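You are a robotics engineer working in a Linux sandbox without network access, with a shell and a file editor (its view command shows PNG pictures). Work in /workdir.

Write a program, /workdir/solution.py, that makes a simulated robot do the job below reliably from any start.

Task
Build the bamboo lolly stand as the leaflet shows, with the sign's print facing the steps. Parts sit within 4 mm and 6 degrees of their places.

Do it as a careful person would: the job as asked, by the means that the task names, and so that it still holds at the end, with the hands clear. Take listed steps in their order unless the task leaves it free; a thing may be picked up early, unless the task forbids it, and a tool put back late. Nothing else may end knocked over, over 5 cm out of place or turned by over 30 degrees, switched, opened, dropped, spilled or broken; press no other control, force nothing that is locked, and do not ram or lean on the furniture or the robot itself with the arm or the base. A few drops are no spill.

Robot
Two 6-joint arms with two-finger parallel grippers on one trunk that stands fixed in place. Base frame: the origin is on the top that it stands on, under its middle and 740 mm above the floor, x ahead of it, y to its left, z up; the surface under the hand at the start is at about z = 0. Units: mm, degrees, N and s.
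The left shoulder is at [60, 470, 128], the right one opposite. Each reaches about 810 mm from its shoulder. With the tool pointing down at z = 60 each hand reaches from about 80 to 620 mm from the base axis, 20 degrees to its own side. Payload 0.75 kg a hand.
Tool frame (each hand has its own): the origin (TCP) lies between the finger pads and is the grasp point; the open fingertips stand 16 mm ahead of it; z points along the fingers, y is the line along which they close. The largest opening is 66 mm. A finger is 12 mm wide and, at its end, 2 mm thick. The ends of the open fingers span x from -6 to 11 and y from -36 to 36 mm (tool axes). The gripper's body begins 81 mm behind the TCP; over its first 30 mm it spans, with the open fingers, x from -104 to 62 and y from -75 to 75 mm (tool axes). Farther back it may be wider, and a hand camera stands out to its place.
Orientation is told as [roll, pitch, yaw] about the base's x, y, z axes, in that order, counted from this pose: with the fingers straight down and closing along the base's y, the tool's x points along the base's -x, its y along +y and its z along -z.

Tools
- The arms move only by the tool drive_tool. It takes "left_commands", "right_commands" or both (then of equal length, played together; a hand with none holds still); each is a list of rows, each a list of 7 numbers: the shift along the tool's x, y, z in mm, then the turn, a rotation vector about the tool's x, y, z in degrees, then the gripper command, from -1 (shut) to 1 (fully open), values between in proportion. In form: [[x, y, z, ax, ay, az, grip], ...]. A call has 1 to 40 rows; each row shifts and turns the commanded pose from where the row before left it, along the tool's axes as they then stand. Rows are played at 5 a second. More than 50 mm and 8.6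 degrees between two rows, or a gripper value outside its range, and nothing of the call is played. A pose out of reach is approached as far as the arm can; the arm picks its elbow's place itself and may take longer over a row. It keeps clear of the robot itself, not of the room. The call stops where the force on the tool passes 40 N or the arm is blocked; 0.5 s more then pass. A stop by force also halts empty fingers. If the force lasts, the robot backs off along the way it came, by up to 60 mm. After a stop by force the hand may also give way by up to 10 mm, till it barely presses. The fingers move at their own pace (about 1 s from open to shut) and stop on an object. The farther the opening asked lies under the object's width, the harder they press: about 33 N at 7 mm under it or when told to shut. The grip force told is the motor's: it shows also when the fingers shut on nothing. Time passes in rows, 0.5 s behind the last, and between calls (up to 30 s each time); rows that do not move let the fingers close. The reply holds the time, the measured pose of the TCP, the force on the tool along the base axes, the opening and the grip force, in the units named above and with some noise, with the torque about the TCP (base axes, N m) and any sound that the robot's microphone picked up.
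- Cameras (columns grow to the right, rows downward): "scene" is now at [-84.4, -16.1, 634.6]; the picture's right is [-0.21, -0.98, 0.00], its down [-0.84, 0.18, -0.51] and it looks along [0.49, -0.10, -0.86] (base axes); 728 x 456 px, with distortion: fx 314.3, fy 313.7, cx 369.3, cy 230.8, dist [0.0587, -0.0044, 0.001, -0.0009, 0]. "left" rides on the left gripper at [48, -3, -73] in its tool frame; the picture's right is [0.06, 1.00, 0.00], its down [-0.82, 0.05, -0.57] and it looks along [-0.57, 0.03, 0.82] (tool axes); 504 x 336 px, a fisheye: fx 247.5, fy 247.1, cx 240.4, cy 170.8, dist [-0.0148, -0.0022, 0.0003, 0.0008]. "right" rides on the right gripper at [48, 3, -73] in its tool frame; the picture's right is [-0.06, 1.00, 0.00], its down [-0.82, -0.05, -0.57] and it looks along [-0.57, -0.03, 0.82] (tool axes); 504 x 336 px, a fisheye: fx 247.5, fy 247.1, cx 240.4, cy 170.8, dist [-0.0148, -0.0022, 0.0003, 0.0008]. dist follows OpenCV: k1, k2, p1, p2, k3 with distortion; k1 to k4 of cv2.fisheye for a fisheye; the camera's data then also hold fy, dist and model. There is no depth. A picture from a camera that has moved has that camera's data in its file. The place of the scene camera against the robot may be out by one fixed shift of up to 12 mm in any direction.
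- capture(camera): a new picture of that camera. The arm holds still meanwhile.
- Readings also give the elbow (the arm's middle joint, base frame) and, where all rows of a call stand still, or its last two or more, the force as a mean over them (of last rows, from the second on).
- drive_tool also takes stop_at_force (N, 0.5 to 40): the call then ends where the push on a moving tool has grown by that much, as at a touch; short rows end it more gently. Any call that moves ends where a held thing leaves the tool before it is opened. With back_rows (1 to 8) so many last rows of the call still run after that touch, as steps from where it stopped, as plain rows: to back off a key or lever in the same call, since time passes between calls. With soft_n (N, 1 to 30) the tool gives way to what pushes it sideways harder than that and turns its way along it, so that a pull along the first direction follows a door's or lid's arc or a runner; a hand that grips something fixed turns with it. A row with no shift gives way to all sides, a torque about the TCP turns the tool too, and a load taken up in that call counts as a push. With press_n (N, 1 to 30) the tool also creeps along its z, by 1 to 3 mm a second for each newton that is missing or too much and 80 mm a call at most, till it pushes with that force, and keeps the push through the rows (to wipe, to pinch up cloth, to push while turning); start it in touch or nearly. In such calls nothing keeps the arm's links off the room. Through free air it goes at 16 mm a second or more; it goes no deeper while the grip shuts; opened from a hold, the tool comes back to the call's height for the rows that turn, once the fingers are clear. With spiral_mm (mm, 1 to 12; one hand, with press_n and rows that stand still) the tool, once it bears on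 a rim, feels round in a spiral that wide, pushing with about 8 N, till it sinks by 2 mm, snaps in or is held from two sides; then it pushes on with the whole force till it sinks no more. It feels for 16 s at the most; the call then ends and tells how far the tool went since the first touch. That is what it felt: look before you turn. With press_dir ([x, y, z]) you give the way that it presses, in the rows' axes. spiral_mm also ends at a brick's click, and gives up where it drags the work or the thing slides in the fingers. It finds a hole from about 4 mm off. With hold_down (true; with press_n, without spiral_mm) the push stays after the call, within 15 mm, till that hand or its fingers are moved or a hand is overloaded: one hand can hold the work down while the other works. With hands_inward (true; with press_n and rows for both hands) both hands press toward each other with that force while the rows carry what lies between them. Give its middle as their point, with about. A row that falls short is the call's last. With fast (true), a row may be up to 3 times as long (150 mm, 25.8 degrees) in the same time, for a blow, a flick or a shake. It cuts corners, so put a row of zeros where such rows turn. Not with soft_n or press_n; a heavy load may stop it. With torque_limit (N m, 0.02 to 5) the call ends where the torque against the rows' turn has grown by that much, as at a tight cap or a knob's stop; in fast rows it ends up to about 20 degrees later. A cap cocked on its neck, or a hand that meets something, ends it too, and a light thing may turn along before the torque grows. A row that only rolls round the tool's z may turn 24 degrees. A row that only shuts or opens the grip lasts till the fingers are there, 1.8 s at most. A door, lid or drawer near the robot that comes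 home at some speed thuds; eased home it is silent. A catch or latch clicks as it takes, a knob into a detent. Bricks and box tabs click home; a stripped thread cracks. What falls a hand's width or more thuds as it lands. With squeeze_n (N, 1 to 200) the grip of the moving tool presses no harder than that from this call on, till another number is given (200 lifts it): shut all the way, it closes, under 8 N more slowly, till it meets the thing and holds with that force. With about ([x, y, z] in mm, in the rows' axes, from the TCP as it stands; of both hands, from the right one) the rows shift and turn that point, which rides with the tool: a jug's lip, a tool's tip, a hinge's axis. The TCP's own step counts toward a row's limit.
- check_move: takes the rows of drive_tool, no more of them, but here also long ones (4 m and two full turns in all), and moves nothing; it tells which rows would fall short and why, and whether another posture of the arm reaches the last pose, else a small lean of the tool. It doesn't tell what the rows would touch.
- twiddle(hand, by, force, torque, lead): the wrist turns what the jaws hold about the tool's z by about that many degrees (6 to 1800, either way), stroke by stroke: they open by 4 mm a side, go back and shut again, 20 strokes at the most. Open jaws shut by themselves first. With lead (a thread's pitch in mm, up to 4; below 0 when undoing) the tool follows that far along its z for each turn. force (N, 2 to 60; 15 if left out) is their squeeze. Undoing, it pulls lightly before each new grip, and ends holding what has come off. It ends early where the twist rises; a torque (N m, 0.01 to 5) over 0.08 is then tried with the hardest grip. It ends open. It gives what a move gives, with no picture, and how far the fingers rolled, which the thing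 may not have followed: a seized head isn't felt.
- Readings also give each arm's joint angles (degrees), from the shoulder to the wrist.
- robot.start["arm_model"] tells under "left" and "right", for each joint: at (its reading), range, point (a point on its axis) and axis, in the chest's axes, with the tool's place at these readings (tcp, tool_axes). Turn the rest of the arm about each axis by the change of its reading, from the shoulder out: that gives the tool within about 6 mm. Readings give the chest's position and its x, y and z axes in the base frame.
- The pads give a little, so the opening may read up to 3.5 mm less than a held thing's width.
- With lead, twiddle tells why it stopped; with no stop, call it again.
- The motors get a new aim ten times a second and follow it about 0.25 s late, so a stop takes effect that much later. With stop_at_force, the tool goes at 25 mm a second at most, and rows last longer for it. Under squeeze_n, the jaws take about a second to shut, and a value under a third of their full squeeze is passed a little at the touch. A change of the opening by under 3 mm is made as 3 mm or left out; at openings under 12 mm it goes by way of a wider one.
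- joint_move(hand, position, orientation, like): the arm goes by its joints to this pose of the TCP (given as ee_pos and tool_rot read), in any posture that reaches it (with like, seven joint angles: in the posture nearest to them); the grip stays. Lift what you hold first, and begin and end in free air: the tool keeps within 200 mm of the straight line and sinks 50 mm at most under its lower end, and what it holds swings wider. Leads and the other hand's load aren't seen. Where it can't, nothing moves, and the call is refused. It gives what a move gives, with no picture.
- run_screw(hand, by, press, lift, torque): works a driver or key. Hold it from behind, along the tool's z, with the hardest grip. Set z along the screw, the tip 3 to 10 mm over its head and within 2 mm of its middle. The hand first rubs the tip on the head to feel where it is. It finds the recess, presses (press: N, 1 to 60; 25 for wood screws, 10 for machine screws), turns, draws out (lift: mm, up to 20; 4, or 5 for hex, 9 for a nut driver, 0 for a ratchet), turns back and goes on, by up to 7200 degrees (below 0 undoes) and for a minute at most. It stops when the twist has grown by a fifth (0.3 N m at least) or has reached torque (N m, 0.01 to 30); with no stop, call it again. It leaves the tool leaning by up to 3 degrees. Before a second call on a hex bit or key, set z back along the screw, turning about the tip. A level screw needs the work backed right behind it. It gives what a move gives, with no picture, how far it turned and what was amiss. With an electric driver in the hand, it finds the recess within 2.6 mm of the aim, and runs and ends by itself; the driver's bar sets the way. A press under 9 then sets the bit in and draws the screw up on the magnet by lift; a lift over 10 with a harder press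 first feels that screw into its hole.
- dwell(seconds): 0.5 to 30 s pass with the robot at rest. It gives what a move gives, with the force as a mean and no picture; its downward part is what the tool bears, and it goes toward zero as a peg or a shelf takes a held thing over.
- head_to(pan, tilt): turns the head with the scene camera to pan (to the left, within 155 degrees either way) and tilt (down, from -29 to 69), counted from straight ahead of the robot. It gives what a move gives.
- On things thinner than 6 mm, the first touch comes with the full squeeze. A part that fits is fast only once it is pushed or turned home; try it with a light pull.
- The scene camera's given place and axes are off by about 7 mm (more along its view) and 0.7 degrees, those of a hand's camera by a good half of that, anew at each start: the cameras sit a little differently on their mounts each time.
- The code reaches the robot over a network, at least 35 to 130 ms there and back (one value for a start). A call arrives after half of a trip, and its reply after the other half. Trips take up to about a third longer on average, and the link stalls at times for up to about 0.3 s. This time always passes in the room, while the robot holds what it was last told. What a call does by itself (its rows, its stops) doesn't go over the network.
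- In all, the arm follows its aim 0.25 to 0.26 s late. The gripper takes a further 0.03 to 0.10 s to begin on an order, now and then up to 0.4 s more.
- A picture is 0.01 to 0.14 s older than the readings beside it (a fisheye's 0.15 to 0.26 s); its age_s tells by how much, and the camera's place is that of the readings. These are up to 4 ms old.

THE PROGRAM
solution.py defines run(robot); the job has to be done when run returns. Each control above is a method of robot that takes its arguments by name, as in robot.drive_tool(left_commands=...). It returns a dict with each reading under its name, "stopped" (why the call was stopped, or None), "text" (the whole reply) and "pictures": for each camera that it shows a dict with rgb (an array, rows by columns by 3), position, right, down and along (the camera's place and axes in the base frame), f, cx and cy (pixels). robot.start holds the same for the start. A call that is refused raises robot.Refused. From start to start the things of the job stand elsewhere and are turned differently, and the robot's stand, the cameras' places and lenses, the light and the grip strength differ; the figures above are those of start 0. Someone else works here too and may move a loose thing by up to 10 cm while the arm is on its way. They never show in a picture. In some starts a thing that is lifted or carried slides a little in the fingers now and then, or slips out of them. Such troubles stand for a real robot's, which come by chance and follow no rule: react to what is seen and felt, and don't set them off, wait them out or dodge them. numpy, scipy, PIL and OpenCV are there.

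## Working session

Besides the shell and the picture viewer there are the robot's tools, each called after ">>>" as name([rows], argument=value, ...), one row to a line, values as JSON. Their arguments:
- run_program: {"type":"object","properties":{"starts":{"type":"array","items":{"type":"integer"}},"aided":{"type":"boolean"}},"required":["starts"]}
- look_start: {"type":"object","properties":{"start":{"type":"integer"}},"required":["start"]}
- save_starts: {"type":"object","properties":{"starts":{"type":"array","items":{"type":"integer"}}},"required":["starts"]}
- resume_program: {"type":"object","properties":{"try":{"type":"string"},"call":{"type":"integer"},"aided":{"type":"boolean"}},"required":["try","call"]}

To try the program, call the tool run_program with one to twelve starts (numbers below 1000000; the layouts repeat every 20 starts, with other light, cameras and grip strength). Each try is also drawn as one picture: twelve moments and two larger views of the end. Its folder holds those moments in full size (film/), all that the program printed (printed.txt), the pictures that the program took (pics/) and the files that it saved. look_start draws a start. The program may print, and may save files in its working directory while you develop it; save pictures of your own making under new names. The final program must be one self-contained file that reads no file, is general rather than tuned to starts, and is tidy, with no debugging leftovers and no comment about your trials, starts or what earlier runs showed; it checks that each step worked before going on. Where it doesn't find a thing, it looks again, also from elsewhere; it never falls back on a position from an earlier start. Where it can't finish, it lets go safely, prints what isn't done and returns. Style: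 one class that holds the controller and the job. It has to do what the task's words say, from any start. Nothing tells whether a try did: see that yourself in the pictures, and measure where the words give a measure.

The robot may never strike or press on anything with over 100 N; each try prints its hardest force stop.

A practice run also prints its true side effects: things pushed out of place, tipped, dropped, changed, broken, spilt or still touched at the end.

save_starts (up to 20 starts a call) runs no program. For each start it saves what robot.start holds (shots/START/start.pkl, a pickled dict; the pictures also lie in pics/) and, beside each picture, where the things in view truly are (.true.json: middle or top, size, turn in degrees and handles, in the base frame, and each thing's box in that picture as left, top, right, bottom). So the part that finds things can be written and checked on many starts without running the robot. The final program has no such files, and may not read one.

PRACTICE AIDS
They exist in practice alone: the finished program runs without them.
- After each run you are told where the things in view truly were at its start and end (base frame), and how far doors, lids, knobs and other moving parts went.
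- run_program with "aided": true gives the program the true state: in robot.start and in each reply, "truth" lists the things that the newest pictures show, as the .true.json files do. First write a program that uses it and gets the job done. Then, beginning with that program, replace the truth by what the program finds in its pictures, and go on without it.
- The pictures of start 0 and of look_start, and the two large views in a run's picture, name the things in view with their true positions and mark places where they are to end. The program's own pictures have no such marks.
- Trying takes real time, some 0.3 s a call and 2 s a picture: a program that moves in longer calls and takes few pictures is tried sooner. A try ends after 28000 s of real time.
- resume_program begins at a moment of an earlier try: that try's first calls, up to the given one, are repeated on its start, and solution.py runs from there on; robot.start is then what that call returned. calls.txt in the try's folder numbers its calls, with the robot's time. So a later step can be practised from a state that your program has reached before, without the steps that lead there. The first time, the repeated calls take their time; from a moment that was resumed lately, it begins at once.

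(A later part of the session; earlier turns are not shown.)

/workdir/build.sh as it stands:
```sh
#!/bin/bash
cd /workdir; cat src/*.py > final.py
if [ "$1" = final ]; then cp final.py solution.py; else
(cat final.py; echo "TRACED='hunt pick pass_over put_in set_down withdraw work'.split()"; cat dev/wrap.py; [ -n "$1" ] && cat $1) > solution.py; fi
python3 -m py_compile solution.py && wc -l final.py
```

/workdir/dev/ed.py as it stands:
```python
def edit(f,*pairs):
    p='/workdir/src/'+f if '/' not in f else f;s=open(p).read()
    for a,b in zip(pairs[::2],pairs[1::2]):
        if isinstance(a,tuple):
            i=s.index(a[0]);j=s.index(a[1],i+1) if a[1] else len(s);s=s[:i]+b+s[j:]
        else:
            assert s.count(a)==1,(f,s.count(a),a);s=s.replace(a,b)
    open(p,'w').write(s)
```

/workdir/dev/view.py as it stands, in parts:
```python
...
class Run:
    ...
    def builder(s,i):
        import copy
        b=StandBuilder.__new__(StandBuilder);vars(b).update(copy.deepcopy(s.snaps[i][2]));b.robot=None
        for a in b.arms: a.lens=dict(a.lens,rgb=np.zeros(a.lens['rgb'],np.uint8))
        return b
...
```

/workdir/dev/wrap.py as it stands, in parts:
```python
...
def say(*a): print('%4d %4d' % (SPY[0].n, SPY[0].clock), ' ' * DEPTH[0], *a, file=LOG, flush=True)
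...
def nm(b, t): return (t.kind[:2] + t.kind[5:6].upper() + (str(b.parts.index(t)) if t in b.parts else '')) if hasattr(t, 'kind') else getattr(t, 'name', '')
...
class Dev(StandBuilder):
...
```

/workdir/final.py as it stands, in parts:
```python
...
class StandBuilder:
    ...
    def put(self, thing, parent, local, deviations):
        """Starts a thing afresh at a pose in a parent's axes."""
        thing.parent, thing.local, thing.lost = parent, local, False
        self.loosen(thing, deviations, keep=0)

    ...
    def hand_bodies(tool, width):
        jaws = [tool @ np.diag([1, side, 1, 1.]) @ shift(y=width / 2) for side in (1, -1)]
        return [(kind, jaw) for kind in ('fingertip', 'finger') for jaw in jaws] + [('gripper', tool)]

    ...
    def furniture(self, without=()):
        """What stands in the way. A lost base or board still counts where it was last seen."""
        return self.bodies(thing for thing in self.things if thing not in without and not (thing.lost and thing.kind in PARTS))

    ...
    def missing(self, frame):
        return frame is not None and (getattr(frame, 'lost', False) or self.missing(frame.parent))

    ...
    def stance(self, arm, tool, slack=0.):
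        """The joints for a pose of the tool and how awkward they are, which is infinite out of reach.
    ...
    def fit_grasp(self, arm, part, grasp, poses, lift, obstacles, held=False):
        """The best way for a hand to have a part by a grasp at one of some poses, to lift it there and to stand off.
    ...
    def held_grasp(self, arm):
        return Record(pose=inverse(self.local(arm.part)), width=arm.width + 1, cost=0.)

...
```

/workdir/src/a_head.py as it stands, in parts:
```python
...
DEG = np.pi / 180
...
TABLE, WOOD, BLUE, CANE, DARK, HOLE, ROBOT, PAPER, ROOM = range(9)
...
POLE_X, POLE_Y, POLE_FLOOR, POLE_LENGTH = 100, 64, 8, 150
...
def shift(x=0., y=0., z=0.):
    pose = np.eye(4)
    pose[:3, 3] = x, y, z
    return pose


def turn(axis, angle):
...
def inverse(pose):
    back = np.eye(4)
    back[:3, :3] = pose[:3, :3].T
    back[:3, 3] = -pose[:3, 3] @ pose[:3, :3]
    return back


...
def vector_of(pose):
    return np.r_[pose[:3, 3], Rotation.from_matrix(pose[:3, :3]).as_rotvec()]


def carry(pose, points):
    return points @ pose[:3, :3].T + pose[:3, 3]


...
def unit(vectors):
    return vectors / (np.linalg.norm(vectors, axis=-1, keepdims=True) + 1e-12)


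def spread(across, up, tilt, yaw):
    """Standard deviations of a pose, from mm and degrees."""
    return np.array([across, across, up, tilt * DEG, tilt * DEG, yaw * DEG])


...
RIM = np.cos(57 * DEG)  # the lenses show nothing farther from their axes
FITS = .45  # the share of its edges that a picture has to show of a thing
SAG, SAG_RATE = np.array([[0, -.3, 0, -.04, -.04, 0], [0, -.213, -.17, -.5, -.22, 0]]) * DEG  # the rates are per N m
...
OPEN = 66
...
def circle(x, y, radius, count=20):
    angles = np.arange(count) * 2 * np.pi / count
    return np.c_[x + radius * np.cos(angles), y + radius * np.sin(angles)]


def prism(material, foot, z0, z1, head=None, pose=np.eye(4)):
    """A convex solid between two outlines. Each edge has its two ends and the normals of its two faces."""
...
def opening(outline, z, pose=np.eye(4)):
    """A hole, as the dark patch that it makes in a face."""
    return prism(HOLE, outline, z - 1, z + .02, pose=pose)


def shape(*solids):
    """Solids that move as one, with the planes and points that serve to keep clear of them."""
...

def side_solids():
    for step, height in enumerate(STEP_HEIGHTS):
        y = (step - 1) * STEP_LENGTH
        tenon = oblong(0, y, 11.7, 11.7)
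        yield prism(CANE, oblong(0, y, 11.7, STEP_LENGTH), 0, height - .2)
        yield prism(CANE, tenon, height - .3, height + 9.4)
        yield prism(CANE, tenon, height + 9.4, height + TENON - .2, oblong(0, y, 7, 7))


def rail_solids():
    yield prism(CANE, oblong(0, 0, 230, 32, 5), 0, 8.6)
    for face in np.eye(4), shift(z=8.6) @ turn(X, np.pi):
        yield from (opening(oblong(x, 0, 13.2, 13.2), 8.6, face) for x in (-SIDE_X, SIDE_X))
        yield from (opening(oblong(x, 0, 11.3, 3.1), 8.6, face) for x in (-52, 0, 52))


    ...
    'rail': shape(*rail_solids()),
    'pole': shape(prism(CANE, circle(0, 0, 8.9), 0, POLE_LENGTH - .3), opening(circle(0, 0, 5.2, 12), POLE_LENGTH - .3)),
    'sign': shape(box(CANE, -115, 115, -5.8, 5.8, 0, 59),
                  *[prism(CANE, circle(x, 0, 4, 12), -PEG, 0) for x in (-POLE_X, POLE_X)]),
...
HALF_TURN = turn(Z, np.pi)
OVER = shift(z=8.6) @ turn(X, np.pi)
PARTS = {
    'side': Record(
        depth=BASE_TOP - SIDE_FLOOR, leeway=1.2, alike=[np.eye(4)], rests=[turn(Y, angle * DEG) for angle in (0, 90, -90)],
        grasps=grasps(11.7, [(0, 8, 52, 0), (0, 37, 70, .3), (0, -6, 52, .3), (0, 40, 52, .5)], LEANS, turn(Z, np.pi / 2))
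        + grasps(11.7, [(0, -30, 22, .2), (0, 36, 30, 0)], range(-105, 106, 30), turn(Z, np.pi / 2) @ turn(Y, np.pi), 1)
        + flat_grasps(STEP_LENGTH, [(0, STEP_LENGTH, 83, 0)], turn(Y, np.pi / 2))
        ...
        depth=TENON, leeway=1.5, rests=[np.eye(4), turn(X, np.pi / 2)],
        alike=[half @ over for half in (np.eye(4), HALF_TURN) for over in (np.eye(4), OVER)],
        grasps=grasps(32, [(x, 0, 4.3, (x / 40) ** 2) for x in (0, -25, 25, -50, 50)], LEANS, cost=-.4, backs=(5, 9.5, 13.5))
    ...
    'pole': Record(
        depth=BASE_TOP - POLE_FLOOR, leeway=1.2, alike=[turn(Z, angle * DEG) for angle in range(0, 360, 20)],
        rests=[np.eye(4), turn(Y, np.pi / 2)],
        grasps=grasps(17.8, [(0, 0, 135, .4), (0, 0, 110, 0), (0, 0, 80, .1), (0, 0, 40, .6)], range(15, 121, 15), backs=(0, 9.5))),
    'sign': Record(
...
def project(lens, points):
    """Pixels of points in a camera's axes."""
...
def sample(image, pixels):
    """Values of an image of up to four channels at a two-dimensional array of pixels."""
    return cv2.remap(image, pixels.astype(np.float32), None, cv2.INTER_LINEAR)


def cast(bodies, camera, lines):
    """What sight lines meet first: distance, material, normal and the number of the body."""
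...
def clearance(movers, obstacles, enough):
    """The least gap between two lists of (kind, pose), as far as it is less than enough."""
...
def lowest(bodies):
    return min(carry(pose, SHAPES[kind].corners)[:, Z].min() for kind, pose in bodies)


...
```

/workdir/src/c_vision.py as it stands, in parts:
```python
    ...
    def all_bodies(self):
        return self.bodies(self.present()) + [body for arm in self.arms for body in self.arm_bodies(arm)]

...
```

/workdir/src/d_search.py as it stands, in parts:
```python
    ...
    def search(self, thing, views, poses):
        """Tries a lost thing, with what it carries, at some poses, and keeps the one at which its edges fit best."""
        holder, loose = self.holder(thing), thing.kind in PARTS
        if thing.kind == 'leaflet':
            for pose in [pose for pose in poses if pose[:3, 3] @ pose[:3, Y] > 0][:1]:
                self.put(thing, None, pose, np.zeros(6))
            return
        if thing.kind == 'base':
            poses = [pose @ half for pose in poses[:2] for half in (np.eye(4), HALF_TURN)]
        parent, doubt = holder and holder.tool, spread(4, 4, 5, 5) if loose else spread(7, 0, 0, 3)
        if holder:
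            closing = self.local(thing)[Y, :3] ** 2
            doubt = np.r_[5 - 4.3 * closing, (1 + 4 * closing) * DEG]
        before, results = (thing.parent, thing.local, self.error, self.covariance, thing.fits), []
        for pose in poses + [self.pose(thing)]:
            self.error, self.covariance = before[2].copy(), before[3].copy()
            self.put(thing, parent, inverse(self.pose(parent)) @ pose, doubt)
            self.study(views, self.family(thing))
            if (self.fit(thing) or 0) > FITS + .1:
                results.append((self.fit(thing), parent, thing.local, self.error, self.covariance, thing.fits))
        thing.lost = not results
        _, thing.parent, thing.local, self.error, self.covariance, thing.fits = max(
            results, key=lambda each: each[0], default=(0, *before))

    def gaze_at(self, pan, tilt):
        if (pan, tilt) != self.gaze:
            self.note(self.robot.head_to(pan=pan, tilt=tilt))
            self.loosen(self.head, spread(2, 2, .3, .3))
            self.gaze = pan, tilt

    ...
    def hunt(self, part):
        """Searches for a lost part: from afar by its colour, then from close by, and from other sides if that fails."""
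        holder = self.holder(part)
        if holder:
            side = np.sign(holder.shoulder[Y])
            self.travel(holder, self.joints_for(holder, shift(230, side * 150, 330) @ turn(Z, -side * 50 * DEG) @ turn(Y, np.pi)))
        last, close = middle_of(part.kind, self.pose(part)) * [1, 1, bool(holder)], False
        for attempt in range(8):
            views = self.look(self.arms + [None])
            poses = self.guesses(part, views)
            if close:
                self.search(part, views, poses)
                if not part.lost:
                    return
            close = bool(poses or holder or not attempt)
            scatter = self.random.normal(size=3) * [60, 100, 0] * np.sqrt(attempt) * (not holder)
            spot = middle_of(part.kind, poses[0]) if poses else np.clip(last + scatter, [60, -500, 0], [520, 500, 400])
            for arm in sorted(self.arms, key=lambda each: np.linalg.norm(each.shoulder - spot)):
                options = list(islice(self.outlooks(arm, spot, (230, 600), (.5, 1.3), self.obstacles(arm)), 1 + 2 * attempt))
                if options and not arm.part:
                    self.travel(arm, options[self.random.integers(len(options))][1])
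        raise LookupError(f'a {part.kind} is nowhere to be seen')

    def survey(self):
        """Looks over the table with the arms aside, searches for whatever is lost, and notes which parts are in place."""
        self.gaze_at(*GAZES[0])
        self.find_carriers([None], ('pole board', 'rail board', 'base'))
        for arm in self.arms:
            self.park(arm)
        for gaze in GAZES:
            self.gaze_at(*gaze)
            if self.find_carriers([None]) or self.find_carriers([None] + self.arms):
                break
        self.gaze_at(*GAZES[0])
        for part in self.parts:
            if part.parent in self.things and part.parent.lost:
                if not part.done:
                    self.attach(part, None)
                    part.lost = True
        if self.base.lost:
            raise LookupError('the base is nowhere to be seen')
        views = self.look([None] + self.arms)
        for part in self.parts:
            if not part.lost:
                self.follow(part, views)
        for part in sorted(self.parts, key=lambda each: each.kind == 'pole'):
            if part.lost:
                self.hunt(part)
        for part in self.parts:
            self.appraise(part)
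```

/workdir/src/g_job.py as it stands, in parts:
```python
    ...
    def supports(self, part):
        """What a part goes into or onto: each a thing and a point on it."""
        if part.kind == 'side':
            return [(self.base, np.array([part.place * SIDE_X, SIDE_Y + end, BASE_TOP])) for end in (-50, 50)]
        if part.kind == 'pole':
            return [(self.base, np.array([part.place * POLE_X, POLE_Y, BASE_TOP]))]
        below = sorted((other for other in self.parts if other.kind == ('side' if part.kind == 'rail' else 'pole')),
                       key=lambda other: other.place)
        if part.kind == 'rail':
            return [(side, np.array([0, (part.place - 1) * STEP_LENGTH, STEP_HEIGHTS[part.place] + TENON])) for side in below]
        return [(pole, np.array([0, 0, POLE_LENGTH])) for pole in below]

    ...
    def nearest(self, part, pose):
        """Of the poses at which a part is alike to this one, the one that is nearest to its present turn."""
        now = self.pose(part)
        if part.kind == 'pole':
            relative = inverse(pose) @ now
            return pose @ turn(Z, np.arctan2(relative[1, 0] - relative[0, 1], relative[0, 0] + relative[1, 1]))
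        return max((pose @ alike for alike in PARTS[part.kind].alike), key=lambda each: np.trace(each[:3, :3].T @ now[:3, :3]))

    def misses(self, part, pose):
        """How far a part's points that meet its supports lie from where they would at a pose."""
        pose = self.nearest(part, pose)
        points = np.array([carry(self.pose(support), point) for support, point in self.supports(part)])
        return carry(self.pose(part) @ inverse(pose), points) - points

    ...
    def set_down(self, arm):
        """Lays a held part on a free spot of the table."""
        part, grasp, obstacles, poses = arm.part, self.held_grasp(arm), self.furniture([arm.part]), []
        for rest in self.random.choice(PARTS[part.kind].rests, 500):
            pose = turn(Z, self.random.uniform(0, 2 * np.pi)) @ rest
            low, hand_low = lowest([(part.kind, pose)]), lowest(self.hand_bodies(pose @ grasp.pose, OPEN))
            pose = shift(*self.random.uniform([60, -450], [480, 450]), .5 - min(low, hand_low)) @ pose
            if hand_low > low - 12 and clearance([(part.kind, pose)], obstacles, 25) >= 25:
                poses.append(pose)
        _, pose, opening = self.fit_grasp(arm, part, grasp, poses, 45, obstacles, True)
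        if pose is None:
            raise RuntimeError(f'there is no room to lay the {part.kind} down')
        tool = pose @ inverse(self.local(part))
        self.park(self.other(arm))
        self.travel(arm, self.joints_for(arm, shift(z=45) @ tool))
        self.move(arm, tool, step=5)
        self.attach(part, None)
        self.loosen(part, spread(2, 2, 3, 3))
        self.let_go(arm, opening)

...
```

```bash
cd /workdir/dev && python3 - <<'E'
from ed import edit
edit('a_head.py',
"""    'pole': shape(prism(CANE, circle(0, 0, 8.9), 0, POLE_LENGTH - .3), opening(circle(0, 0, 5.2, 12), POLE_LENGTH - .3)),
""","""    'pole': shape(prism(CANE, circle(0, 0, 8.9), 0, POLE_LENGTH),
                  *[opening(circle(0, 0, 5.2, 12), POLE_LENGTH, end) for end in either_way_up(POLE_LENGTH)]),
""",
"""def side_solids():""",'''def either_way_up(height):
    """The two poses in which a thing of this height fills the same space."""
    return np.eye(4), shift(z=height) @ turn(X, np.pi)


def side_solids():''',
"for face in np.eye(4), shift(z=8.6) @ turn(X, np.pi):","for face in either_way_up(8.6):",
"OVER = shift(z=8.6) @ turn(X, np.pi)\n","TWINS = {'base': HALF_TURN, 'sign': either_way_up(59)[1]}  # turns that hardly change an outline\n",
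"for over in (np.eye(4), OVER)]","for over in either_way_up(8.6)]",
"""leeway=1.2, alike=[turn(Z, angle * DEG) for angle in range(0, 360, 20)],
        rests=[np.eye(4), turn(Y, np.pi / 2)],
""","""leeway=1.2, rests=[np.eye(4), turn(Y, np.pi / 2)],
        alike=[over @ turn(Z, angle * DEG) for over in either_way_up(POLE_LENGTH) for angle in range(0, 360, 20)],
""",
"FITS = .45  #","PRINT = -.75  # log(b / g) is lower on the sign's yellow print, and higher on its bare back\nFITS = .45  #")
edit('d_search.py',
"""        if thing.kind == 'base':
            poses = [pose @ half for pose in poses[:2] for half in (np.eye(4), HALF_TURN)]
""","""        if thing.kind in TWINS and not holder:
            poses = [pose @ twin for pose in poses[:3] for twin in (np.eye(4), TWINS[thing.kind])]
""",
"""    def gaze_at(self""",'''    def read_sign(self, views):
        """Turns the sign's model round if the pictures show the print on its other face."""
        sign, votes = self.parts[-1], 0
        for view in views:
            camera = self.pose(view.frame)
            local = inverse(camera) @ self.pose(sign)
            eye = inverse(local)[:3, 3]
            points = np.mgrid[-100:101:10, 1:2, 8:52:6].reshape(3, -1).T * [1, np.copysign(5.8, eye[Y]), 1]
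            seen = carry(local, points)
            blue = sample(view.tones, project(view.lens, seen)[None])[0, :, 1]
            shows = cast(self.all_bodies(), camera, unit(seen))[0] > np.linalg.norm(seen, axis=1) - 1
            shows &= (unit(seen)[:, Z] > RIM) & (abs(unit(eye - points)[:, Y]) > .25) & (blue < -.25)
            votes += np.sign(eye[Y] * (PRINT - blue[shows])).sum()
        if votes > 25 and not self.missing(sign):
            self.put(sign, sign.parent, self.local(sign) @ HALF_TURN, spread(1, 1, 1, 1))

    def gaze_at(self''',
"""        for part in sorted(self.parts, key=lambda each: each.kind == 'pole'):
            if part.lost:
                self.hunt(part)
""","""        self.read_sign(views)
        for part in sorted(self.parts, key=lambda each: each.kind == 'pole'):
            if part.lost:
                self.hunt(part)
""",
"""                if not part.lost:
                    return
""","""                if not part.lost:
                    return self.read_sign(views)
""")
edit('g_job.py',
"return [(pole, np.array([0, 0, POLE_LENGTH])) for pole in below]","return [(pole, np.array([0, 0, POLE_LENGTH * (self.pose(pole)[2, 2] > 0)])) for pole in below]",
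("        now = self.pose(part)\n        if part.kind == 'pole':","    def misses"),
"""        now = self.pose(part)
        pose = max((pose @ alike for alike in PARTS[part.kind].alike), key=lambda each: np.trace(each[:3, :3].T @ now[:3, :3]))
        return pose @ turn(Z, vector_of(inverse(pose) @ now)[5]) if part.kind == 'pole' else pose

""")
E
cat > t28.py <<'E'
from view import *
R=Run('018');b=R.builder(len(R.snaps)-1);arm=b.arms[1];part=arm.part;print(part.kind,b.local(part),arm.width)
grasp=b.held_grasp(arm);obstacles=b.furniture([part]);poses=[]
for rest in b.random.choice(PARTS[part.kind].rests, 500):
    pose = turn(Z, b.random.uniform(0, 2 * np.pi)) @ rest
    low, hand_low = lowest([(part.kind, pose)]), lowest(b.hand_bodies(pose @ grasp.pose, OPEN))
    pose = shift(*b.random.uniform([60, -450], [480, 450]), .5 - min(low, hand_low)) @ pose
    if hand_low > low - 12 and clearance([(part.kind, pose)], obstacles, 25) >= 25: poses.append(pose)
print(len(poses));print([(p[:2,3].round(),b.stance(arm,p@grasp.pose,.5)[1]) for p in poses]);print(b.fit_grasp(arm, part, grasp, poses, 45, obstacles, True))
E
python3 t28.py
```

```text
sign [[ 1.    0.   -0.    0.52]
 [ 0.   -1.    0.03 -1.6 ]
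 [-0.   -0.03 -1.   38.11]
 [ 0.    0.    0.    1.  ]] 11.2
2
[(array([ 67., 195.]), inf), (array([ 80., -61.]), np.float64(0.002096919746685647))]
(inf, None, None)
```

```bash
cd /workdir/dev && python3 - <<'E'
from ed import edit
edit('g_job.py',
("        part, grasp, obstacles, poses = arm.part","        _, pose, opening = self.fit_grasp(arm, part, grasp, poses, 45"),
"""        part, grasp, obstacles, poses = arm.part, self.held_grasp(arm), self.furniture([arm.part]), []
        for rest in PARTS[part.kind].rests:
            low, hand_low = lowest([(part.kind, rest)]), lowest(self.hand_bodies(rest @ grasp.pose, OPEN))
            for x, y, yaw in self.random.uniform([60, -500, -np.pi], [520, 500, np.pi], (2500 * (hand_low > low - 12), 3)):
                pose = shift(x, y, .5 - min(low, hand_low)) @ turn(Z, yaw) @ rest
                hand = self.hand_bodies(pose @ grasp.pose, OPEN)
                if self.stance(arm, pose @ grasp.pose)[1] < 3 and clearance([(part.kind, pose)] + hand, obstacles, 15) >= 15:
                    poses.append(pose)
""")
E
cat > t28.py <<'E'
from view import *
R=Run('018');b=R.builder(len(R.snaps)-1);arm=b.arms[1];part=arm.part
f=b.fit_grasp
def g(*a):
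    r=f(*a);print(len(a[3]),r,time.time()-t0);raise SystemExit
b.fit_grasp=g;t0=time.time();b.set_down(arm)
E
python3 t28.py; cd ..; cat > dev/drop.py <<'E'

# forced drops, for practice: only some kinds
ROUNDS = 24
_RNG = np.random.default_rng(int(time.time() * 1000) % 100000); _DONE = set(); _ARMED = {}
_pick, _drive = Dev.pick, Dev.drive
def pick(s, part, hold):
    if id(part) not in _DONE and s.parts.index(part) in (3, 4, 5, 6, 7): _DONE.add(id(part)); _ARMED['mode'] = _RNG.choice(['lift', 'way', 'way', 'way'])
    return _pick(s, part, hold)
def drive(s, arm, aims):
    mode = _ARMED.get('mode')
    if mode and arm.part and len(aims) > 4 and (mode == 'lift' or len(aims) > 10):
        _ARMED.clear(); k = _RNG.integers(3, len(aims))
        _drive(s, arm, aims[:k]); part = arm.part; say('DROP', nm(s, part), mode, s.pose(part)[:3, 3])
        arm.part = None; arm.opening = min(arm.width + 8, 66); _drive(s, arm, [None] * 3); arm.part = part; arm.opening = 0
        return _drive(s, arm, [None] * 8)
    return _drive(s, arm, aims)
Dev.pick, Dev.drive = pick, drive
E
./build.sh
```

```text
39 (np.float64(0.003564199012779909), array([[   0.1 ,    1.  ,    0.  ,   82.78],
       [  -1.  ,    0.1 ,    0.  , -102.  ],
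       [   0.  ,    0.  ,    1.  ,   13.5 ],
       [   0.  ,    0.  ,    0.  ,    1.  ]]), 36.2) 0.8840842247009277
1611 final.py
```

>>> run_program(starts=[2,3,4,5,11,15,16,17,18,19,20,32], aided=true)

```text
start 2: the program ran to its end; ended at 788 s after 507 calls; force stops 0; side effects: none; picture: runs/019_start2/film.png
truly, at the start (base frame, mm): lolly stand base middle [325.0, -49.0, 12.0], turned -85.0 degrees; stepped side middle [260.0, 307.0, 57.0], turned -91.0 degrees; bamboo pole middle [367.0, 305.0, 80.0], turned -91.0 degrees; stepped side middle [258.0, 207.0, 57.0], turned -91.0 degrees; bamboo pole middle [365.0, 205.0, 80.0], turned -91.0 degrees; slotted rail middle [213.0, -338.0, 23.0], turned -91.0 degrees; slotted rail middle [275.0, -340.0, 23.0], turned -91.0 degrees; slotted rail middle [337.0, -341.0, 23.0], turned -91.0 degrees; price sign middle [396.0, -342.0, 48.0], turned -91.0 degrees; rail board middle [301.0, -340.0, 12.0], turned -91.0 degrees; lolly stand leaflet middle [576.0, -80.0, 133.0], turned -92.0 degrees; pole board middle [294.0, 256.0, 8.0], turned -91.0 degrees
truly, at the end (base frame, mm): lolly stand base middle [325.0, -49.0, 12.0], turned -85.0 degrees; stepped side middle [300.0, 35.0, 60.0], turned -85.0 degrees; bamboo pole middle [381.0, 56.0, 83.0], turned -65.0 degrees; stepped side middle [314.0, -135.0, 60.0], turned -85.0 degrees; bamboo pole middle [397.0, -143.0, 83.0], turned -60.0 degrees; slotted rail middle [269.0, -53.0, 53.0], turned -85.0 degrees; slotted rail middle [307.0, -49.0, 78.0], turned -86.0 degrees; slotted rail middle [345.0, -47.0, 103.0], turned -86.0 degrees; price sign middle [389.0, -43.0, 182.0], turned -85.0 degrees; rail board middle [301.0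, -340.0, 12.0], turned -91.0 degrees; pole board middle [294.0, 257.0, 8.0], turned -91.0 degrees
The stand is built.
calls 507 shots 238 clock 787 real 1069 cpu 142

start 3: the program ran to its end; ended at 683 s after 445 calls; force stops 0; side effects: none; picture: runs/019_start3/film.png
truly, at the start (base frame, mm): lolly stand base middle [239.0, -26.0, 12.0], turned 169.0 degrees; stepped side middle [251.0, 361.0, 57.0], turned -86.0 degrees; bamboo pole middle [358.0, 368.0, 80.0], turned -86.0 degrees; stepped side middle [258.0, 261.0, 57.0], turned -86.0 degrees; bamboo pole middle [365.0, 268.0, 80.0], turned -86.0 degrees; slotted rail middle [221.0, -322.0, 23.0], turned -92.0 degrees; slotted rail middle [283.0, -324.0, 23.0], turned -92.0 degrees; slotted rail middle [345.0, -326.0, 23.0], turned -92.0 degrees; price sign middle [403.0, -329.0, 48.0], turned -92.0 degrees; pole board middle [290.0, 313.0, 8.0], turned -86.0 degrees; rail board middle [309.0, -325.0, 12.0], turned -92.0 degrees; lolly stand leaflet middle [557.0, -96.0, 133.0], turned -87.0 degrees
truly, at the end (base frame, mm): lolly stand base middle [239.0, -26.0, 12.0], turned 169.0 degrees; stepped side middle [160.0, 9.0, 60.0], turned 169.0 degrees; bamboo pole middle [128.0, -69.0, 83.0], turned -149.0 degrees; stepped side middle [327.0, -23.0, 60.0], turned 169.0 degrees; bamboo pole middle [325.0, -108.0, 83.0], turned 99.0 degrees; slotted rail middle [250.0, 30.0, 53.0], turned -11.0 degrees; slotted rail middle [243.0, -7.0, 78.0], turned 169.0 degrees; slotted rail middle [237.0, -44.0, 103.0], turned 169.0 degrees; price sign middle [226.0, -89.0, 182.0], turned 169.0 degrees; rail board middle [308.0, -325.0, 12.0], turned -92.0 degrees; pole board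 middle [290.0, 313.0, 8.0], turned -86.0 degrees
The stand is built.
calls 445 shots 211 clock 683 real 951 cpu 108

start 4: the program ran to its end; ended at 808 s after 509 calls; force stops 0; side effects: none; picture: runs/019_start4/film.png
truly, at the start (base frame, mm): lolly stand base middle [336.0, 81.0, 12.0], turned 17.0 degrees; stepped side middle [315.0, 429.0, 57.0], turned -93.0 degrees; bamboo pole middle [422.0, 423.0, 80.0], turned -93.0 degrees; stepped side middle [309.0, 329.0, 57.0], turned -93.0 degrees; bamboo pole middle [416.0, 323.0, 80.0], turned -93.0 degrees; slotted rail middle [276.0, -234.0, 23.0], turned -99.0 degrees; slotted rail middle [337.0, -244.0, 23.0], turned -99.0 degrees; slotted rail middle [399.0, -253.0, 23.0], turned -99.0 degrees; price sign middle [457.0, -262.0, 48.0], turned -99.0 degrees; rail board middle [363.0, -248.0, 12.0], turned -99.0 degrees; pole board middle [347.0, 377.0, 8.0], turned -93.0 degrees; lolly stand leaflet middle [627.0, 70.0, 133.0], turned -90.0 degrees
truly, at the end (base frame, mm): lolly stand base middle [336.0, 81.0, 12.0], turned 17.0 degrees; stepped side middle [260.0, 39.0, 60.0], turned 17.0 degrees; bamboo pole middle [222.0, 113.0, 83.0], turned -139.0 degrees; stepped side middle [423.0, 88.0, 60.0], turned 17.0 degrees; bamboo pole middle [413.0, 171.0, 83.0], turned -106.0 degrees; slotted rail middle [353.0, 28.0, 53.0], turned 17.0 degrees; slotted rail middle [342.0, 63.0, 78.0], turned 17.0 degrees; slotted rail middle [330.0, 99.0, 103.0], turned 17.0 degrees; price sign middle [317.0, 142.0, 182.0], turned 17.0 degrees; pole board middle [346.0, 378.0, 8.0], turned -93.0 degrees; rail board middle [363.0, -248.0, 12.0], turned -99.0 degrees
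The stand is built.
calls 509 shots 240 clock 807 real 1045 cpu 121

start 5: the program ran to its end; ended at 737 s after 465 calls; force stops 0; side effects: none; picture: runs/019_start5/film.png
truly, at the start (base frame, mm): lolly stand base middle [361.0, -56.0, 12.0], turned 93.0 degrees; stepped side middle [310.0, 284.0, 57.0], turned -89.0 degrees; bamboo pole middle [417.0, 286.0, 80.0], turned -89.0 degrees; stepped side middle [312.0, 184.0, 57.0], turned -89.0 degrees; bamboo pole middle [419.0, 186.0, 80.0], turned -89.0 degrees; slotted rail middle [266.0, -336.0, 23.0], turned -91.0 degrees; slotted rail middle [328.0, -338.0, 23.0], turned -91.0 degrees; slotted rail middle [390.0, -339.0, 23.0], turned -91.0 degrees; price sign middle [449.0, -341.0, 48.0], turned -91.0 degrees; rail board middle [354.0, -339.0, 12.0], turned -91.0 degrees; pole board middle [346.0, 234.0, 8.0], turned -89.0 degrees; lolly stand leaflet middle [613.0, -45.0, 133.0], turned -86.0 degrees
truly, at the end (base frame, mm): lolly stand base middle [361.0, -56.0, 12.0], turned 93.0 degrees; stepped side middle [375.0, 30.0, 60.0], turned 93.0 degrees; bamboo pole middle [291.0, 40.0, 83.0], turned -106.0 degrees; stepped side middle [384.0, -140.0, 60.0], turned 93.0 degrees; bamboo pole middle [303.0, -159.0, 83.0], turned 154.0 degrees; slotted rail middle [417.0, -53.0, 53.0], turned -87.0 degrees; slotted rail middle [380.0, -55.0, 78.0], turned -87.0 degrees; slotted rail middle [342.0, -56.0, 103.0], turned -87.0 degrees; price sign middle [297.0, -59.0, 182.0], turned 93.0 degrees; rail board middle [354.0, -339.0, 12.0], turned -91.0 degrees; pole board middle [346.0, 235.0, 8.0], turned -89.0 degrees
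The stand is built.
calls 465 shots 218 clock 737 real 980 cpu 114

start 11: the program ran to its end; ended at 775 s after 487 calls; force stops 0; side effects: none; picture: runs/019_start11/film.png
truly, at the start (base frame, mm): lolly stand base middle [315.0, -104.0, 12.0], turned -82.0 degrees; stepped side middle [312.0, 272.0, 57.0], turned -90.0 degrees; bamboo pole middle [419.0, 272.0, 80.0], turned -90.0 degrees; stepped side middle [311.0, 172.0, 57.0], turned -90.0 degrees; bamboo pole middle [418.0, 172.0, 80.0], turned -90.0 degrees; slotted rail middle [271.0, -414.0, 23.0], turned -87.0 degrees; slotted rail middle [333.0, -411.0, 23.0], turned -87.0 degrees; slotted rail middle [395.0, -409.0, 23.0], turned -87.0 degrees; price sign middle [454.0, -406.0, 48.0], turned -87.0 degrees; pole board middle [347.0, 222.0, 8.0], turned -90.0 degrees; lolly stand leaflet middle [609.0, -71.0, 133.0], turned -90.0 degrees; rail board middle [359.0, -410.0, 12.0], turned -87.0 degrees
truly, at the end (base frame, mm): lolly stand base middle [315.0, -104.0, 12.0], turned -82.0 degrees; stepped side middle [286.0, -22.0, 60.0], turned -82.0 degrees; bamboo pole middle [365.0, 4.0, 83.0], turned -130.0 degrees; stepped side middle [309.0, -190.0, 60.0], turned -82.0 degrees; bamboo pole middle [392.0, -193.0, 83.0], turned 145.0 degrees; slotted rail middle [261.0, -110.0, 53.0], turned -82.0 degrees; slotted rail middle [298.0, -105.0, 78.0], turned -82.0 degrees; slotted rail middle [335.0, -101.0, 103.0], turned -82.0 degrees; price sign middle [378.0, -95.0, 182.0], turned -82.0 degrees; rail board middle [359.0, -410.0, 12.0], turned -87.0 degrees; pole board middle [347.0, 222.0, 8.0], turned -90.0 degrees
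The stand is built.
calls 487 shots 231 clock 774 real 1039 cpu 129

start 15: the program ran to its end; ended at 753 s after 493 calls; force stops 0; side effects: none; picture: runs/019_start15/film.png
truly, at the start (base frame, mm): lolly stand base middle [335.0, -48.0, 12.0], turned -99.0 degrees; stepped side middle [315.0, 295.0, 57.0], turned -90.0 degrees; bamboo pole middle [422.0, 295.0, 80.0], turned -90.0 degrees; stepped side middle [315.0, 195.0, 57.0], turned -90.0 degrees; bamboo pole middle [422.0, 195.0, 80.0], turned -90.0 degrees; slotted rail middle [274.0, -384.0, 23.0], turned -84.0 degrees; slotted rail middle [335.0, -378.0, 23.0], turned -84.0 degrees; slotted rail middle [397.0, -372.0, 23.0], turned -84.0 degrees; price sign middle [456.0, -366.0, 48.0], turned -84.0 degrees; pole board middle [350.0, 245.0, 8.0], turned -90.0 degrees; rail board middle [361.0, -375.0, 12.0], turned -84.0 degrees; lolly stand leaflet middle [603.0, 3.0, 133.0], turned -97.0 degrees
truly, at the end (base frame, mm): lolly stand base middle [335.0, -48.0, 12.0], turned -99.0 degrees; stepped side middle [330.0, 38.0, 60.0], turned -99.0 degrees; bamboo pole middle [414.0, 41.0, 83.0], turned -84.0 degrees; stepped side middle [304.0, -130.0, 60.0], turned -99.0 degrees; bamboo pole middle [382.0, -157.0, 83.0], turned 104.0 degrees; slotted rail middle [281.0, -39.0, 53.0], turned -99.0 degrees; slotted rail middle [317.0, -46.0, 78.0], turned -99.0 degrees; slotted rail middle [355.0, -51.0, 103.0], turned -99.0 degrees; price sign middle [398.0, -58.0, 182.0], turned -99.0 degrees; rail board middle [364.0, -375.0, 12.0], turned -84.0 degrees; pole board middle [349.0, 246.0, 8.0], turned -90.0 degrees
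The stand is built.
calls 493 shots 236 clock 752 real 1004 cpu 124

start 16: the program ran to its end; ended at 692 s after 461 calls; force stops 0; side effects: none; picture: runs/019_start16/film.png
truly, at the start (base frame, mm): lolly stand base middle [297.0, -3.0, 12.0], turned 45.0 degrees; stepped side middle [262.0, 368.0, 57.0], turned -94.0 degrees; bamboo pole middle [368.0, 361.0, 80.0], turned -94.0 degrees; stepped side middle [255.0, 268.0, 57.0], turned -94.0 degrees; bamboo pole middle [362.0, 261.0, 80.0], turned -94.0 degrees; slotted rail middle [220.0, -305.0, 23.0], turned -94.0 degrees; slotted rail middle [282.0, -309.0, 23.0], turned -94.0 degrees; slotted rail middle [344.0, -314.0, 23.0], turned -94.0 degrees; price sign middle [403.0, -318.0, 48.0], turned -94.0 degrees; rail board middle [308.0, -311.0, 12.0], turned -94.0 degrees; pole board middle [293.0, 316.0, 8.0], turned -94.0 degrees; lolly stand leaflet middle [580.0, -19.0, 133.0], turned -90.0 degrees
truly, at the end (base frame, mm): lolly stand base middle [297.0, -3.0, 12.0], turned 45.0 degrees; stepped side middle [370.0, 44.0, 60.0], turned 45.0 degrees; bamboo pole middle [322.0, 112.0, 83.0], turned -118.0 degrees; stepped side middle [250.0, -76.0, 60.0], turned 45.0 degrees; bamboo pole middle [181.0, -29.0, 83.0], turned -138.0 degrees; slotted rail middle [337.0, -42.0, 53.0], turned -135.0 degrees; slotted rail middle [310.0, -17.0, 78.0], turned -135.0 degrees; slotted rail middle [284.0, 10.0, 103.0], turned -135.0 degrees; price sign middle [252.0, 42.0, 182.0], turned 45.0 degrees; pole board middle [292.0, 317.0, 8.0], turned -94.0 degrees; rail board middle [308.0, -311.0, 12.0], turned -94.0 degrees
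The stand is built.
calls 461 shots 223 clock 691 real 943 cpu 115

start 17: the program ran to its end; ended at 681 s after 449 calls; force stops 0; side effects: none; picture: runs/019_start17/film.png
truly, at the start (base frame, mm): lolly stand base middle [265.0, -36.0, 12.0], turned 11.0 degrees; stepped side middle [252.0, 304.0, 57.0], turned -86.0 degrees; bamboo pole middle [359.0, 310.0, 80.0], turned -86.0 degrees; stepped side middle [258.0, 204.0, 57.0], turned -86.0 degrees; bamboo pole middle [365.0, 211.0, 80.0], turned -86.0 degrees; slotted rail middle [215.0, -329.0, 23.0], turned -96.0 degrees; slotted rail middle [277.0, -335.0, 23.0], turned -96.0 degrees; slotted rail middle [339.0, -341.0, 23.0], turned -96.0 degrees; price sign middle [397.0, -347.0, 48.0], turned -96.0 degrees; pole board middle [290.0, 256.0, 8.0], turned -86.0 degrees; lolly stand leaflet middle [578.0, -115.0, 133.0], turned -90.0 degrees; rail board middle [303.0, -338.0, 12.0], turned -96.0 degrees
truly, at the end (base frame, mm): lolly stand base middle [265.0, -36.0, 12.0], turned 11.0 degrees; stepped side middle [186.0, -71.0, 60.0], turned 11.0 degrees; bamboo pole middle [155.0, 7.0, 83.0], turned -157.0 degrees; stepped side middle [353.0, -38.0, 60.0], turned 11.0 degrees; bamboo pole middle [352.0, 45.0, 83.0], turned -106.0 degrees; slotted rail middle [277.0, -91.0, 53.0], turned -169.0 degrees; slotted rail middle [269.0, -54.0, 78.0], turned -169.0 degrees; slotted rail middle [262.0, -17.0, 103.0], turned -169.0 degrees; price sign middle [253.0, 26.0, 182.0], turned 11.0 degrees; rail board middle [303.0, -338.0, 12.0], turned -96.0 degrees; pole board middle [290.0, 256.0, 8.0], turned -86.0 degrees
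The stand is built.
calls 449 shots 214 clock 680 real 949 cpu 121

start 18: the program ran to its end; ended at 779 s after 516 calls; force stops 0; side effects: none; picture: runs/019_start18/film.png
truly, at the start (base frame, mm): lolly stand base middle [296.0, -50.0, 12.0], turned -56.0 degrees; stepped side middle [315.0, 295.0, 57.0], turned -90.0 degrees; bamboo pole middle [422.0, 295.0, 80.0], turned -90.0 degrees; stepped side middle [315.0, 195.0, 57.0], turned -90.0 degrees; bamboo pole middle [422.0, 195.0, 80.0], turned -90.0 degrees; slotted rail middle [276.0, -355.0, 23.0], turned -93.0 degrees; slotted rail middle [338.0, -357.0, 23.0], turned -93.0 degrees; slotted rail middle [400.0, -360.0, 23.0], turned -93.0 degrees; price sign middle [459.0, -363.0, 48.0], turned -93.0 degrees; rail board middle [364.0, -358.0, 12.0], turned -93.0 degrees; pole board middle [350.0, 245.0, 8.0], turned -90.0 degrees; lolly stand leaflet middle [621.0, -69.0, 133.0], turned -91.0 degrees
truly, at the end (base frame, mm): lolly stand base middle [296.0, -50.0, 12.0], turned -56.0 degrees; stepped side middle [234.0, 10.0, 60.0], turned -56.0 degrees; bamboo pole middle [293.0, 69.0, 83.0], turned -160.0 degrees; stepped side middle [329.0, -131.0, 60.0], turned -56.0 degrees; bamboo pole middle [405.0, -97.0, 83.0], turned 157.0 degrees; slotted rail middle [250.0, -80.0, 53.0], turned -56.0 degrees; slotted rail middle [281.0, -60.0, 78.0], turned -56.0 degrees; slotted rail middle [311.0, -39.0, 103.0], turned -56.0 degrees; price sign middle [348.0, -15.0, 182.0], turned -56.0 degrees; rail board middle [364.0, -359.0, 12.0], turned -93.0 degrees; pole board middle [350.0, 245.0, 8.0], turned -90.0 degrees
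The stand is built.
calls 516 shots 243 clock 778 real 1033 cpu 134

start 19: the program ran to its end; ended at 812 s after 490 calls; force stops 0; side effects: none; picture: runs/019_start19/film.png
truly, at the start (base frame, mm): lolly stand base middle [252.0, -97.0, 12.0], turned 16.0 degrees; stepped side middle [269.0, 270.0, 57.0], turned -92.0 degrees; bamboo pole middle [376.0, 265.0, 80.0], turned -92.0 degrees; stepped side middle [265.0, 170.0, 57.0], turned -92.0 degrees; bamboo pole middle [372.0, 165.0, 80.0], turned -92.0 degrees; slotted rail middle [221.0, -411.0, 23.0], turned -103.0 degrees; slotted rail middle [281.0, -425.0, 23.0], turned -103.0 degrees; slotted rail middle [341.0, -439.0, 23.0], turned -103.0 degrees; price sign middle [399.0, -453.0, 48.0], turned -103.0 degrees; lolly stand leaflet middle [559.0, -4.0, 133.0], turned -85.0 degrees; pole board middle [302.0, 218.0, 8.0], turned -92.0 degrees; rail board middle [306.0, -431.0, 12.0], turned -103.0 degrees
truly, at the end (base frame, mm): lolly stand base middle [252.0, -97.0, 12.0], turned 16.0 degrees; stepped side middle [176.0, -139.0, 60.0], turned 16.0 degrees; bamboo pole middle [137.0, -64.0, 83.0], turned -147.0 degrees; stepped side middle [339.0, -91.0, 60.0], turned 16.0 degrees; bamboo pole middle [330.0, -8.0, 83.0], turned -101.0 degrees; slotted rail middle [268.0, -150.0, 53.0], turned -164.0 degrees; slotted rail middle [257.0, -115.0, 78.0], turned -164.0 degrees; slotted rail middle [247.0, -78.0, 103.0], turned -164.0 degrees; price sign middle [234.0, -36.0, 182.0], turned 17.0 degrees; rail board middle [307.0, -431.0, 12.0], turned -103.0 degrees; pole board middle [301.0, 220.0, 8.0], turned -93.0 degrees
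The stand is built.
calls 490 shots 231 clock 811 real 1068 cpu 133

start 20: the program ran to its end; ended at 723 s after 460 calls; force stops 0; side effects: none; picture: runs/019_start20/film.png
truly, at the start (base frame, mm): lolly stand base middle [321.0, -57.0, 12.0], turned 93.0 degrees; stepped side middle [307.0, 331.0, 57.0], turned -90.0 degrees; bamboo pole middle [414.0, 330.0, 80.0], turned -90.0 degrees; stepped side middle [306.0, 231.0, 57.0], turned -90.0 degrees; bamboo pole middle [413.0, 230.0, 80.0], turned -90.0 degrees; slotted rail middle [273.0, -396.0, 23.0], turned -79.0 degrees; slotted rail middle [333.0, -384.0, 23.0], turned -79.0 degrees; slotted rail middle [394.0, -372.0, 23.0], turned -79.0 degrees; price sign middle [452.0, -360.0, 48.0], turned -79.0 degrees; pole board middle [342.0, 280.0, 8.0], turned -90.0 degrees; lolly stand leaflet middle [616.0, -10.0, 133.0], turned -90.0 degrees; rail board middle [359.0, -379.0, 12.0], turned -79.0 degrees
truly, at the end (base frame, mm): lolly stand base middle [321.0, -57.0, 12.0], turned 93.0 degrees; stepped side middle [336.0, 29.0, 60.0], turned 93.0 degrees; bamboo pole middle [252.0, 40.0, 83.0], turned -113.0 degrees; stepped side middle [345.0, -140.0, 60.0], turned 93.0 degrees; bamboo pole middle [263.0, -160.0, 83.0], turned 156.0 degrees; slotted rail middle [378.0, -54.0, 53.0], turned -87.0 degrees; slotted rail middle [341.0, -56.0, 78.0], turned -87.0 degrees; slotted rail middle [302.0, -57.0, 103.0], turned -87.0 degrees; price sign middle [258.0, -59.0, 182.0], turned 93.0 degrees; rail board middle [359.0, -379.0, 12.0], turned -79.0 degrees; pole board middle [341.0, 281.0, 8.0], turned -91.0 degrees
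The stand is built.
calls 460 shots 215 clock 722 real 959 cpu 106

start 32: the program ran to its end; ended at 795 s after 485 calls; force stops 0; side effects: none; picture: runs/019_start32/film.png
truly, at the start (base frame, mm): lolly stand base middle [320.0, 58.0, 12.0], turned 18.0 degrees; stepped side middle [309.0, 387.0, 57.0], turned -89.0 degrees; bamboo pole middle [416.0, 389.0, 80.0], turned -89.0 degrees; stepped side middle [310.0, 287.0, 57.0], turned -89.0 degrees; bamboo pole middle [417.0, 289.0, 80.0], turned -89.0 degrees; slotted rail middle [270.0, -259.0, 23.0], turned -87.0 degrees; slotted rail middle [332.0, -256.0, 23.0], turned -87.0 degrees; slotted rail middle [394.0, -254.0, 23.0], turned -87.0 degrees; price sign middle [453.0, -251.0, 48.0], turned -87.0 degrees; pole board middle [344.0, 338.0, 8.0], turned -89.0 degrees; rail board middle [358.0, -255.0, 12.0], turned -87.0 degrees; lolly stand leaflet middle [627.0, 65.0, 133.0], turned -89.0 degrees
truly, at the end (base frame, mm): lolly stand base middle [320.0, 58.0, 12.0], turned 18.0 degrees; stepped side middle [245.0, 14.0, 60.0], turned 18.0 degrees; bamboo pole middle [204.0, 87.0, 83.0], turned -141.0 degrees; stepped side middle [406.0, 68.0, 60.0], turned 18.0 degrees; bamboo pole middle [394.0, 150.0, 83.0], turned -113.0 degrees; slotted rail middle [338.0, 6.0, 53.0], turned -162.0 degrees; slotted rail middle [326.0, 41.0, 78.0], turned 18.0 degrees; slotted rail middle [313.0, 77.0, 103.0], turned 18.0 degrees; price sign middle [299.0, 119.0, 182.0], turned 18.0 degrees; pole board middle [344.0, 338.0, 8.0], turned -89.0 degrees; rail board middle [364.0, -255.0, 12.0], turned -88.0 degrees
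The stand is built.
calls 485 shots 225 clock 794 real 1023 cpu 127
```

```bash
cd /workdir && ls runs/019_start2; python3 dev/ev.py 019 4.5
```

```text
calls.txt
film
film.png
log.pkl
log.txt
pics
printed.txt
solution.py
== 019_start2 si0:4 si1:4 ra2:4 ra3:4 ra4:4 po5:4 po6:4 si7:4 le 
    200 298 !! drive_tool stopped in row 9 (right hand): the held thing left the tool; the commanded pose is now the measured one []
    200 298 XX LookupError the rail has slipped from the fingers
    211 308 hunt ra3
    221 323 SEARCH ra3 5 [284.9 -339.4 17.4 0.6 -0.8 -91.6]
    439 683 SEARCH po6 6 [382.8 58.1 8.7 -0.3 1.5 -60.9]
== 019_start3 si0:4 si1:5 ra2:4 ra3:4 ra4:4 po5:5 po6:5 si7:4 le 
    395 si7[4.9 -1.1 2.2 -0.6 -0.3 -0.1]
    400 si7[-5.4 0.3 -1.2 0.2 -0.2 -0.1]
== 019_start4 si0:5 si1:4 ra2:4 ra3:6 ra4:4 po5:4 po6:6 si7:5 le 
== 019_start5 si0:4 si1:4 ra2:4 ra3:4 ra4:4 po5:6 po6:4 si7:4 le 
    395 628 SEARCH po6 7 [289.6 42.2 8.8 -0. 1.7 -103.6]
== 019_start11 si0:4 si1:4 ra2:4 ra3:4 ra4:4 po5:6 po6:4 si7:5 le 
    29 41 SEARCH si0 9 [313. 166.4 30.7 -3. 3.8 -90.1]
    29 si0[0.4 0.2 -19.7 -4.1 0.5 0.3]
    362 566 SEARCH po5 6 [397. -193.5 158. -67.5 -166.3 2.7]
    413 660 SEARCH po6 5 [366.3 0.7 7.3 -0.7 0.5 -119.9]
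== 019_start15 si0:7 si1:4 ra2:4 ra3:5 ra4:5 po5:5 po6:5 si7:5 le 
    51 77 WIGGLE [0.9 -1.1 7.2]
    72 94 SEARCH si0 6 [309.6 -128.1 8.2 -0.2 0.2 -98.9]
== 019_start16 si0:5 si1:4 ra2:4 ra3:6 ra4:5 po5:5 po6:4 si7:6 le 
    188 ra3[-0.1 -0. -0.4 -0.7 -4.7 -0.2]
    299 444 SEARCH po5 5 [366.4 257.2 50.4 -0.2 -1. -94.3]
== 019_start17 si0:5 si1:4 ra2:4 ra3:4 ra4:5 po5:4 po6:4 si7:6 le 
    206 302 SEARCH ra3 5 [273.1 -52.3 90.5 -1. -0.1 -168.8]
    319 483 SEARCH po5 5 [353.5 50.1 8.8 -0.2 2.4 -110.5]
== 019_start18 si0:4 si1:4 ra2:0 ra2:4 ra3:4 ra4:4 po5:4 po6:4 si7:5 le 
    34 52 SEARCH si0 5 [175.5 -52.3 119.3 -17.8 40.2 -163.4]
    34 si0[-0.1 2. -9.5 -3.7 0.1 0.2]
    156 235 !! drive_tool stopped in row 6 (right hand): the held thing left the tool; the commanded pose is now the measured one []
    156 235 XX LookupError the rail has slipped from the fingers
    167 244 hunt ra2
    177 261 SEARCH ra2 5 [289.5 -352.3 17.9 2.2 -2.3 -92.6]
    421 649 SEARCH po6 7 [299.4 67.6 8.4 0.1 2.2 -159.3]
    445 686 SEARCH si7 5 [465.1 -366.9 40.7 0.2 -1.2 -93.]
    445 si7[-0.1 -1.1 -29.3 -0.6 -0.6 -0.1]
== 019_start19 si0:4 si1:4 ra2:4 ra3:4 ra4:4 po5:5 po6:4 si7:6 le 
    108 175 SEARCH si1 9 [199.6 -28.7 150.4 -5.2 27.8 -147.1]
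    133 227 SEARCH si1 6 [172.7 -135.7 53.9 4. 0.6 17.1]
    133 si1[-0.2 4.2 -5.1 4.2 0.2 0.7]
    278 446 SEARCH ra4 9 [242.9 -79.8 137.2 -3. -0.8 -163.4]
    278 ra4[0.3 0.1 -11.4 0.3 -2.2 -0.1]
    387 645 SEARCH po6 9 [136.7 -64.6 56.1 0.6 0.1 -143.2]
    404 677 SEARCH po6 5 [136. -61.9 28.5 0.8 3.4 -142.1]
    410 686 SEARCH po6 5 [135.8 -63.5 6.1 1.5 5.1 -141.8]
== 019_start20 si0:4 si1:4 ra2:4 ra3:4 ra4:4 po5:4 po6:4 si7:5 le 
    130 210 WIGGLE [1.2 0.5 9.8]
== 019_start32 si0:4 si1:5 ra2:4 ra3:4 ra4:4 po5:4 po6:4 si7:4 le 
    389 615 SEARCH po6 6 [204.5 92.5 5. 0.3 8.2 -142.1]
    419 680 SEARCH si7 9 [251.2 -40.9 172.2 0.4 -15.2 -125.9]
    419 si7[7.4 -0.5 -9.4 -0.4 -10.8 -0.1]
    450 si7[-1.7 -0.1 -1.1 -0. 5.5 -0.1]
```

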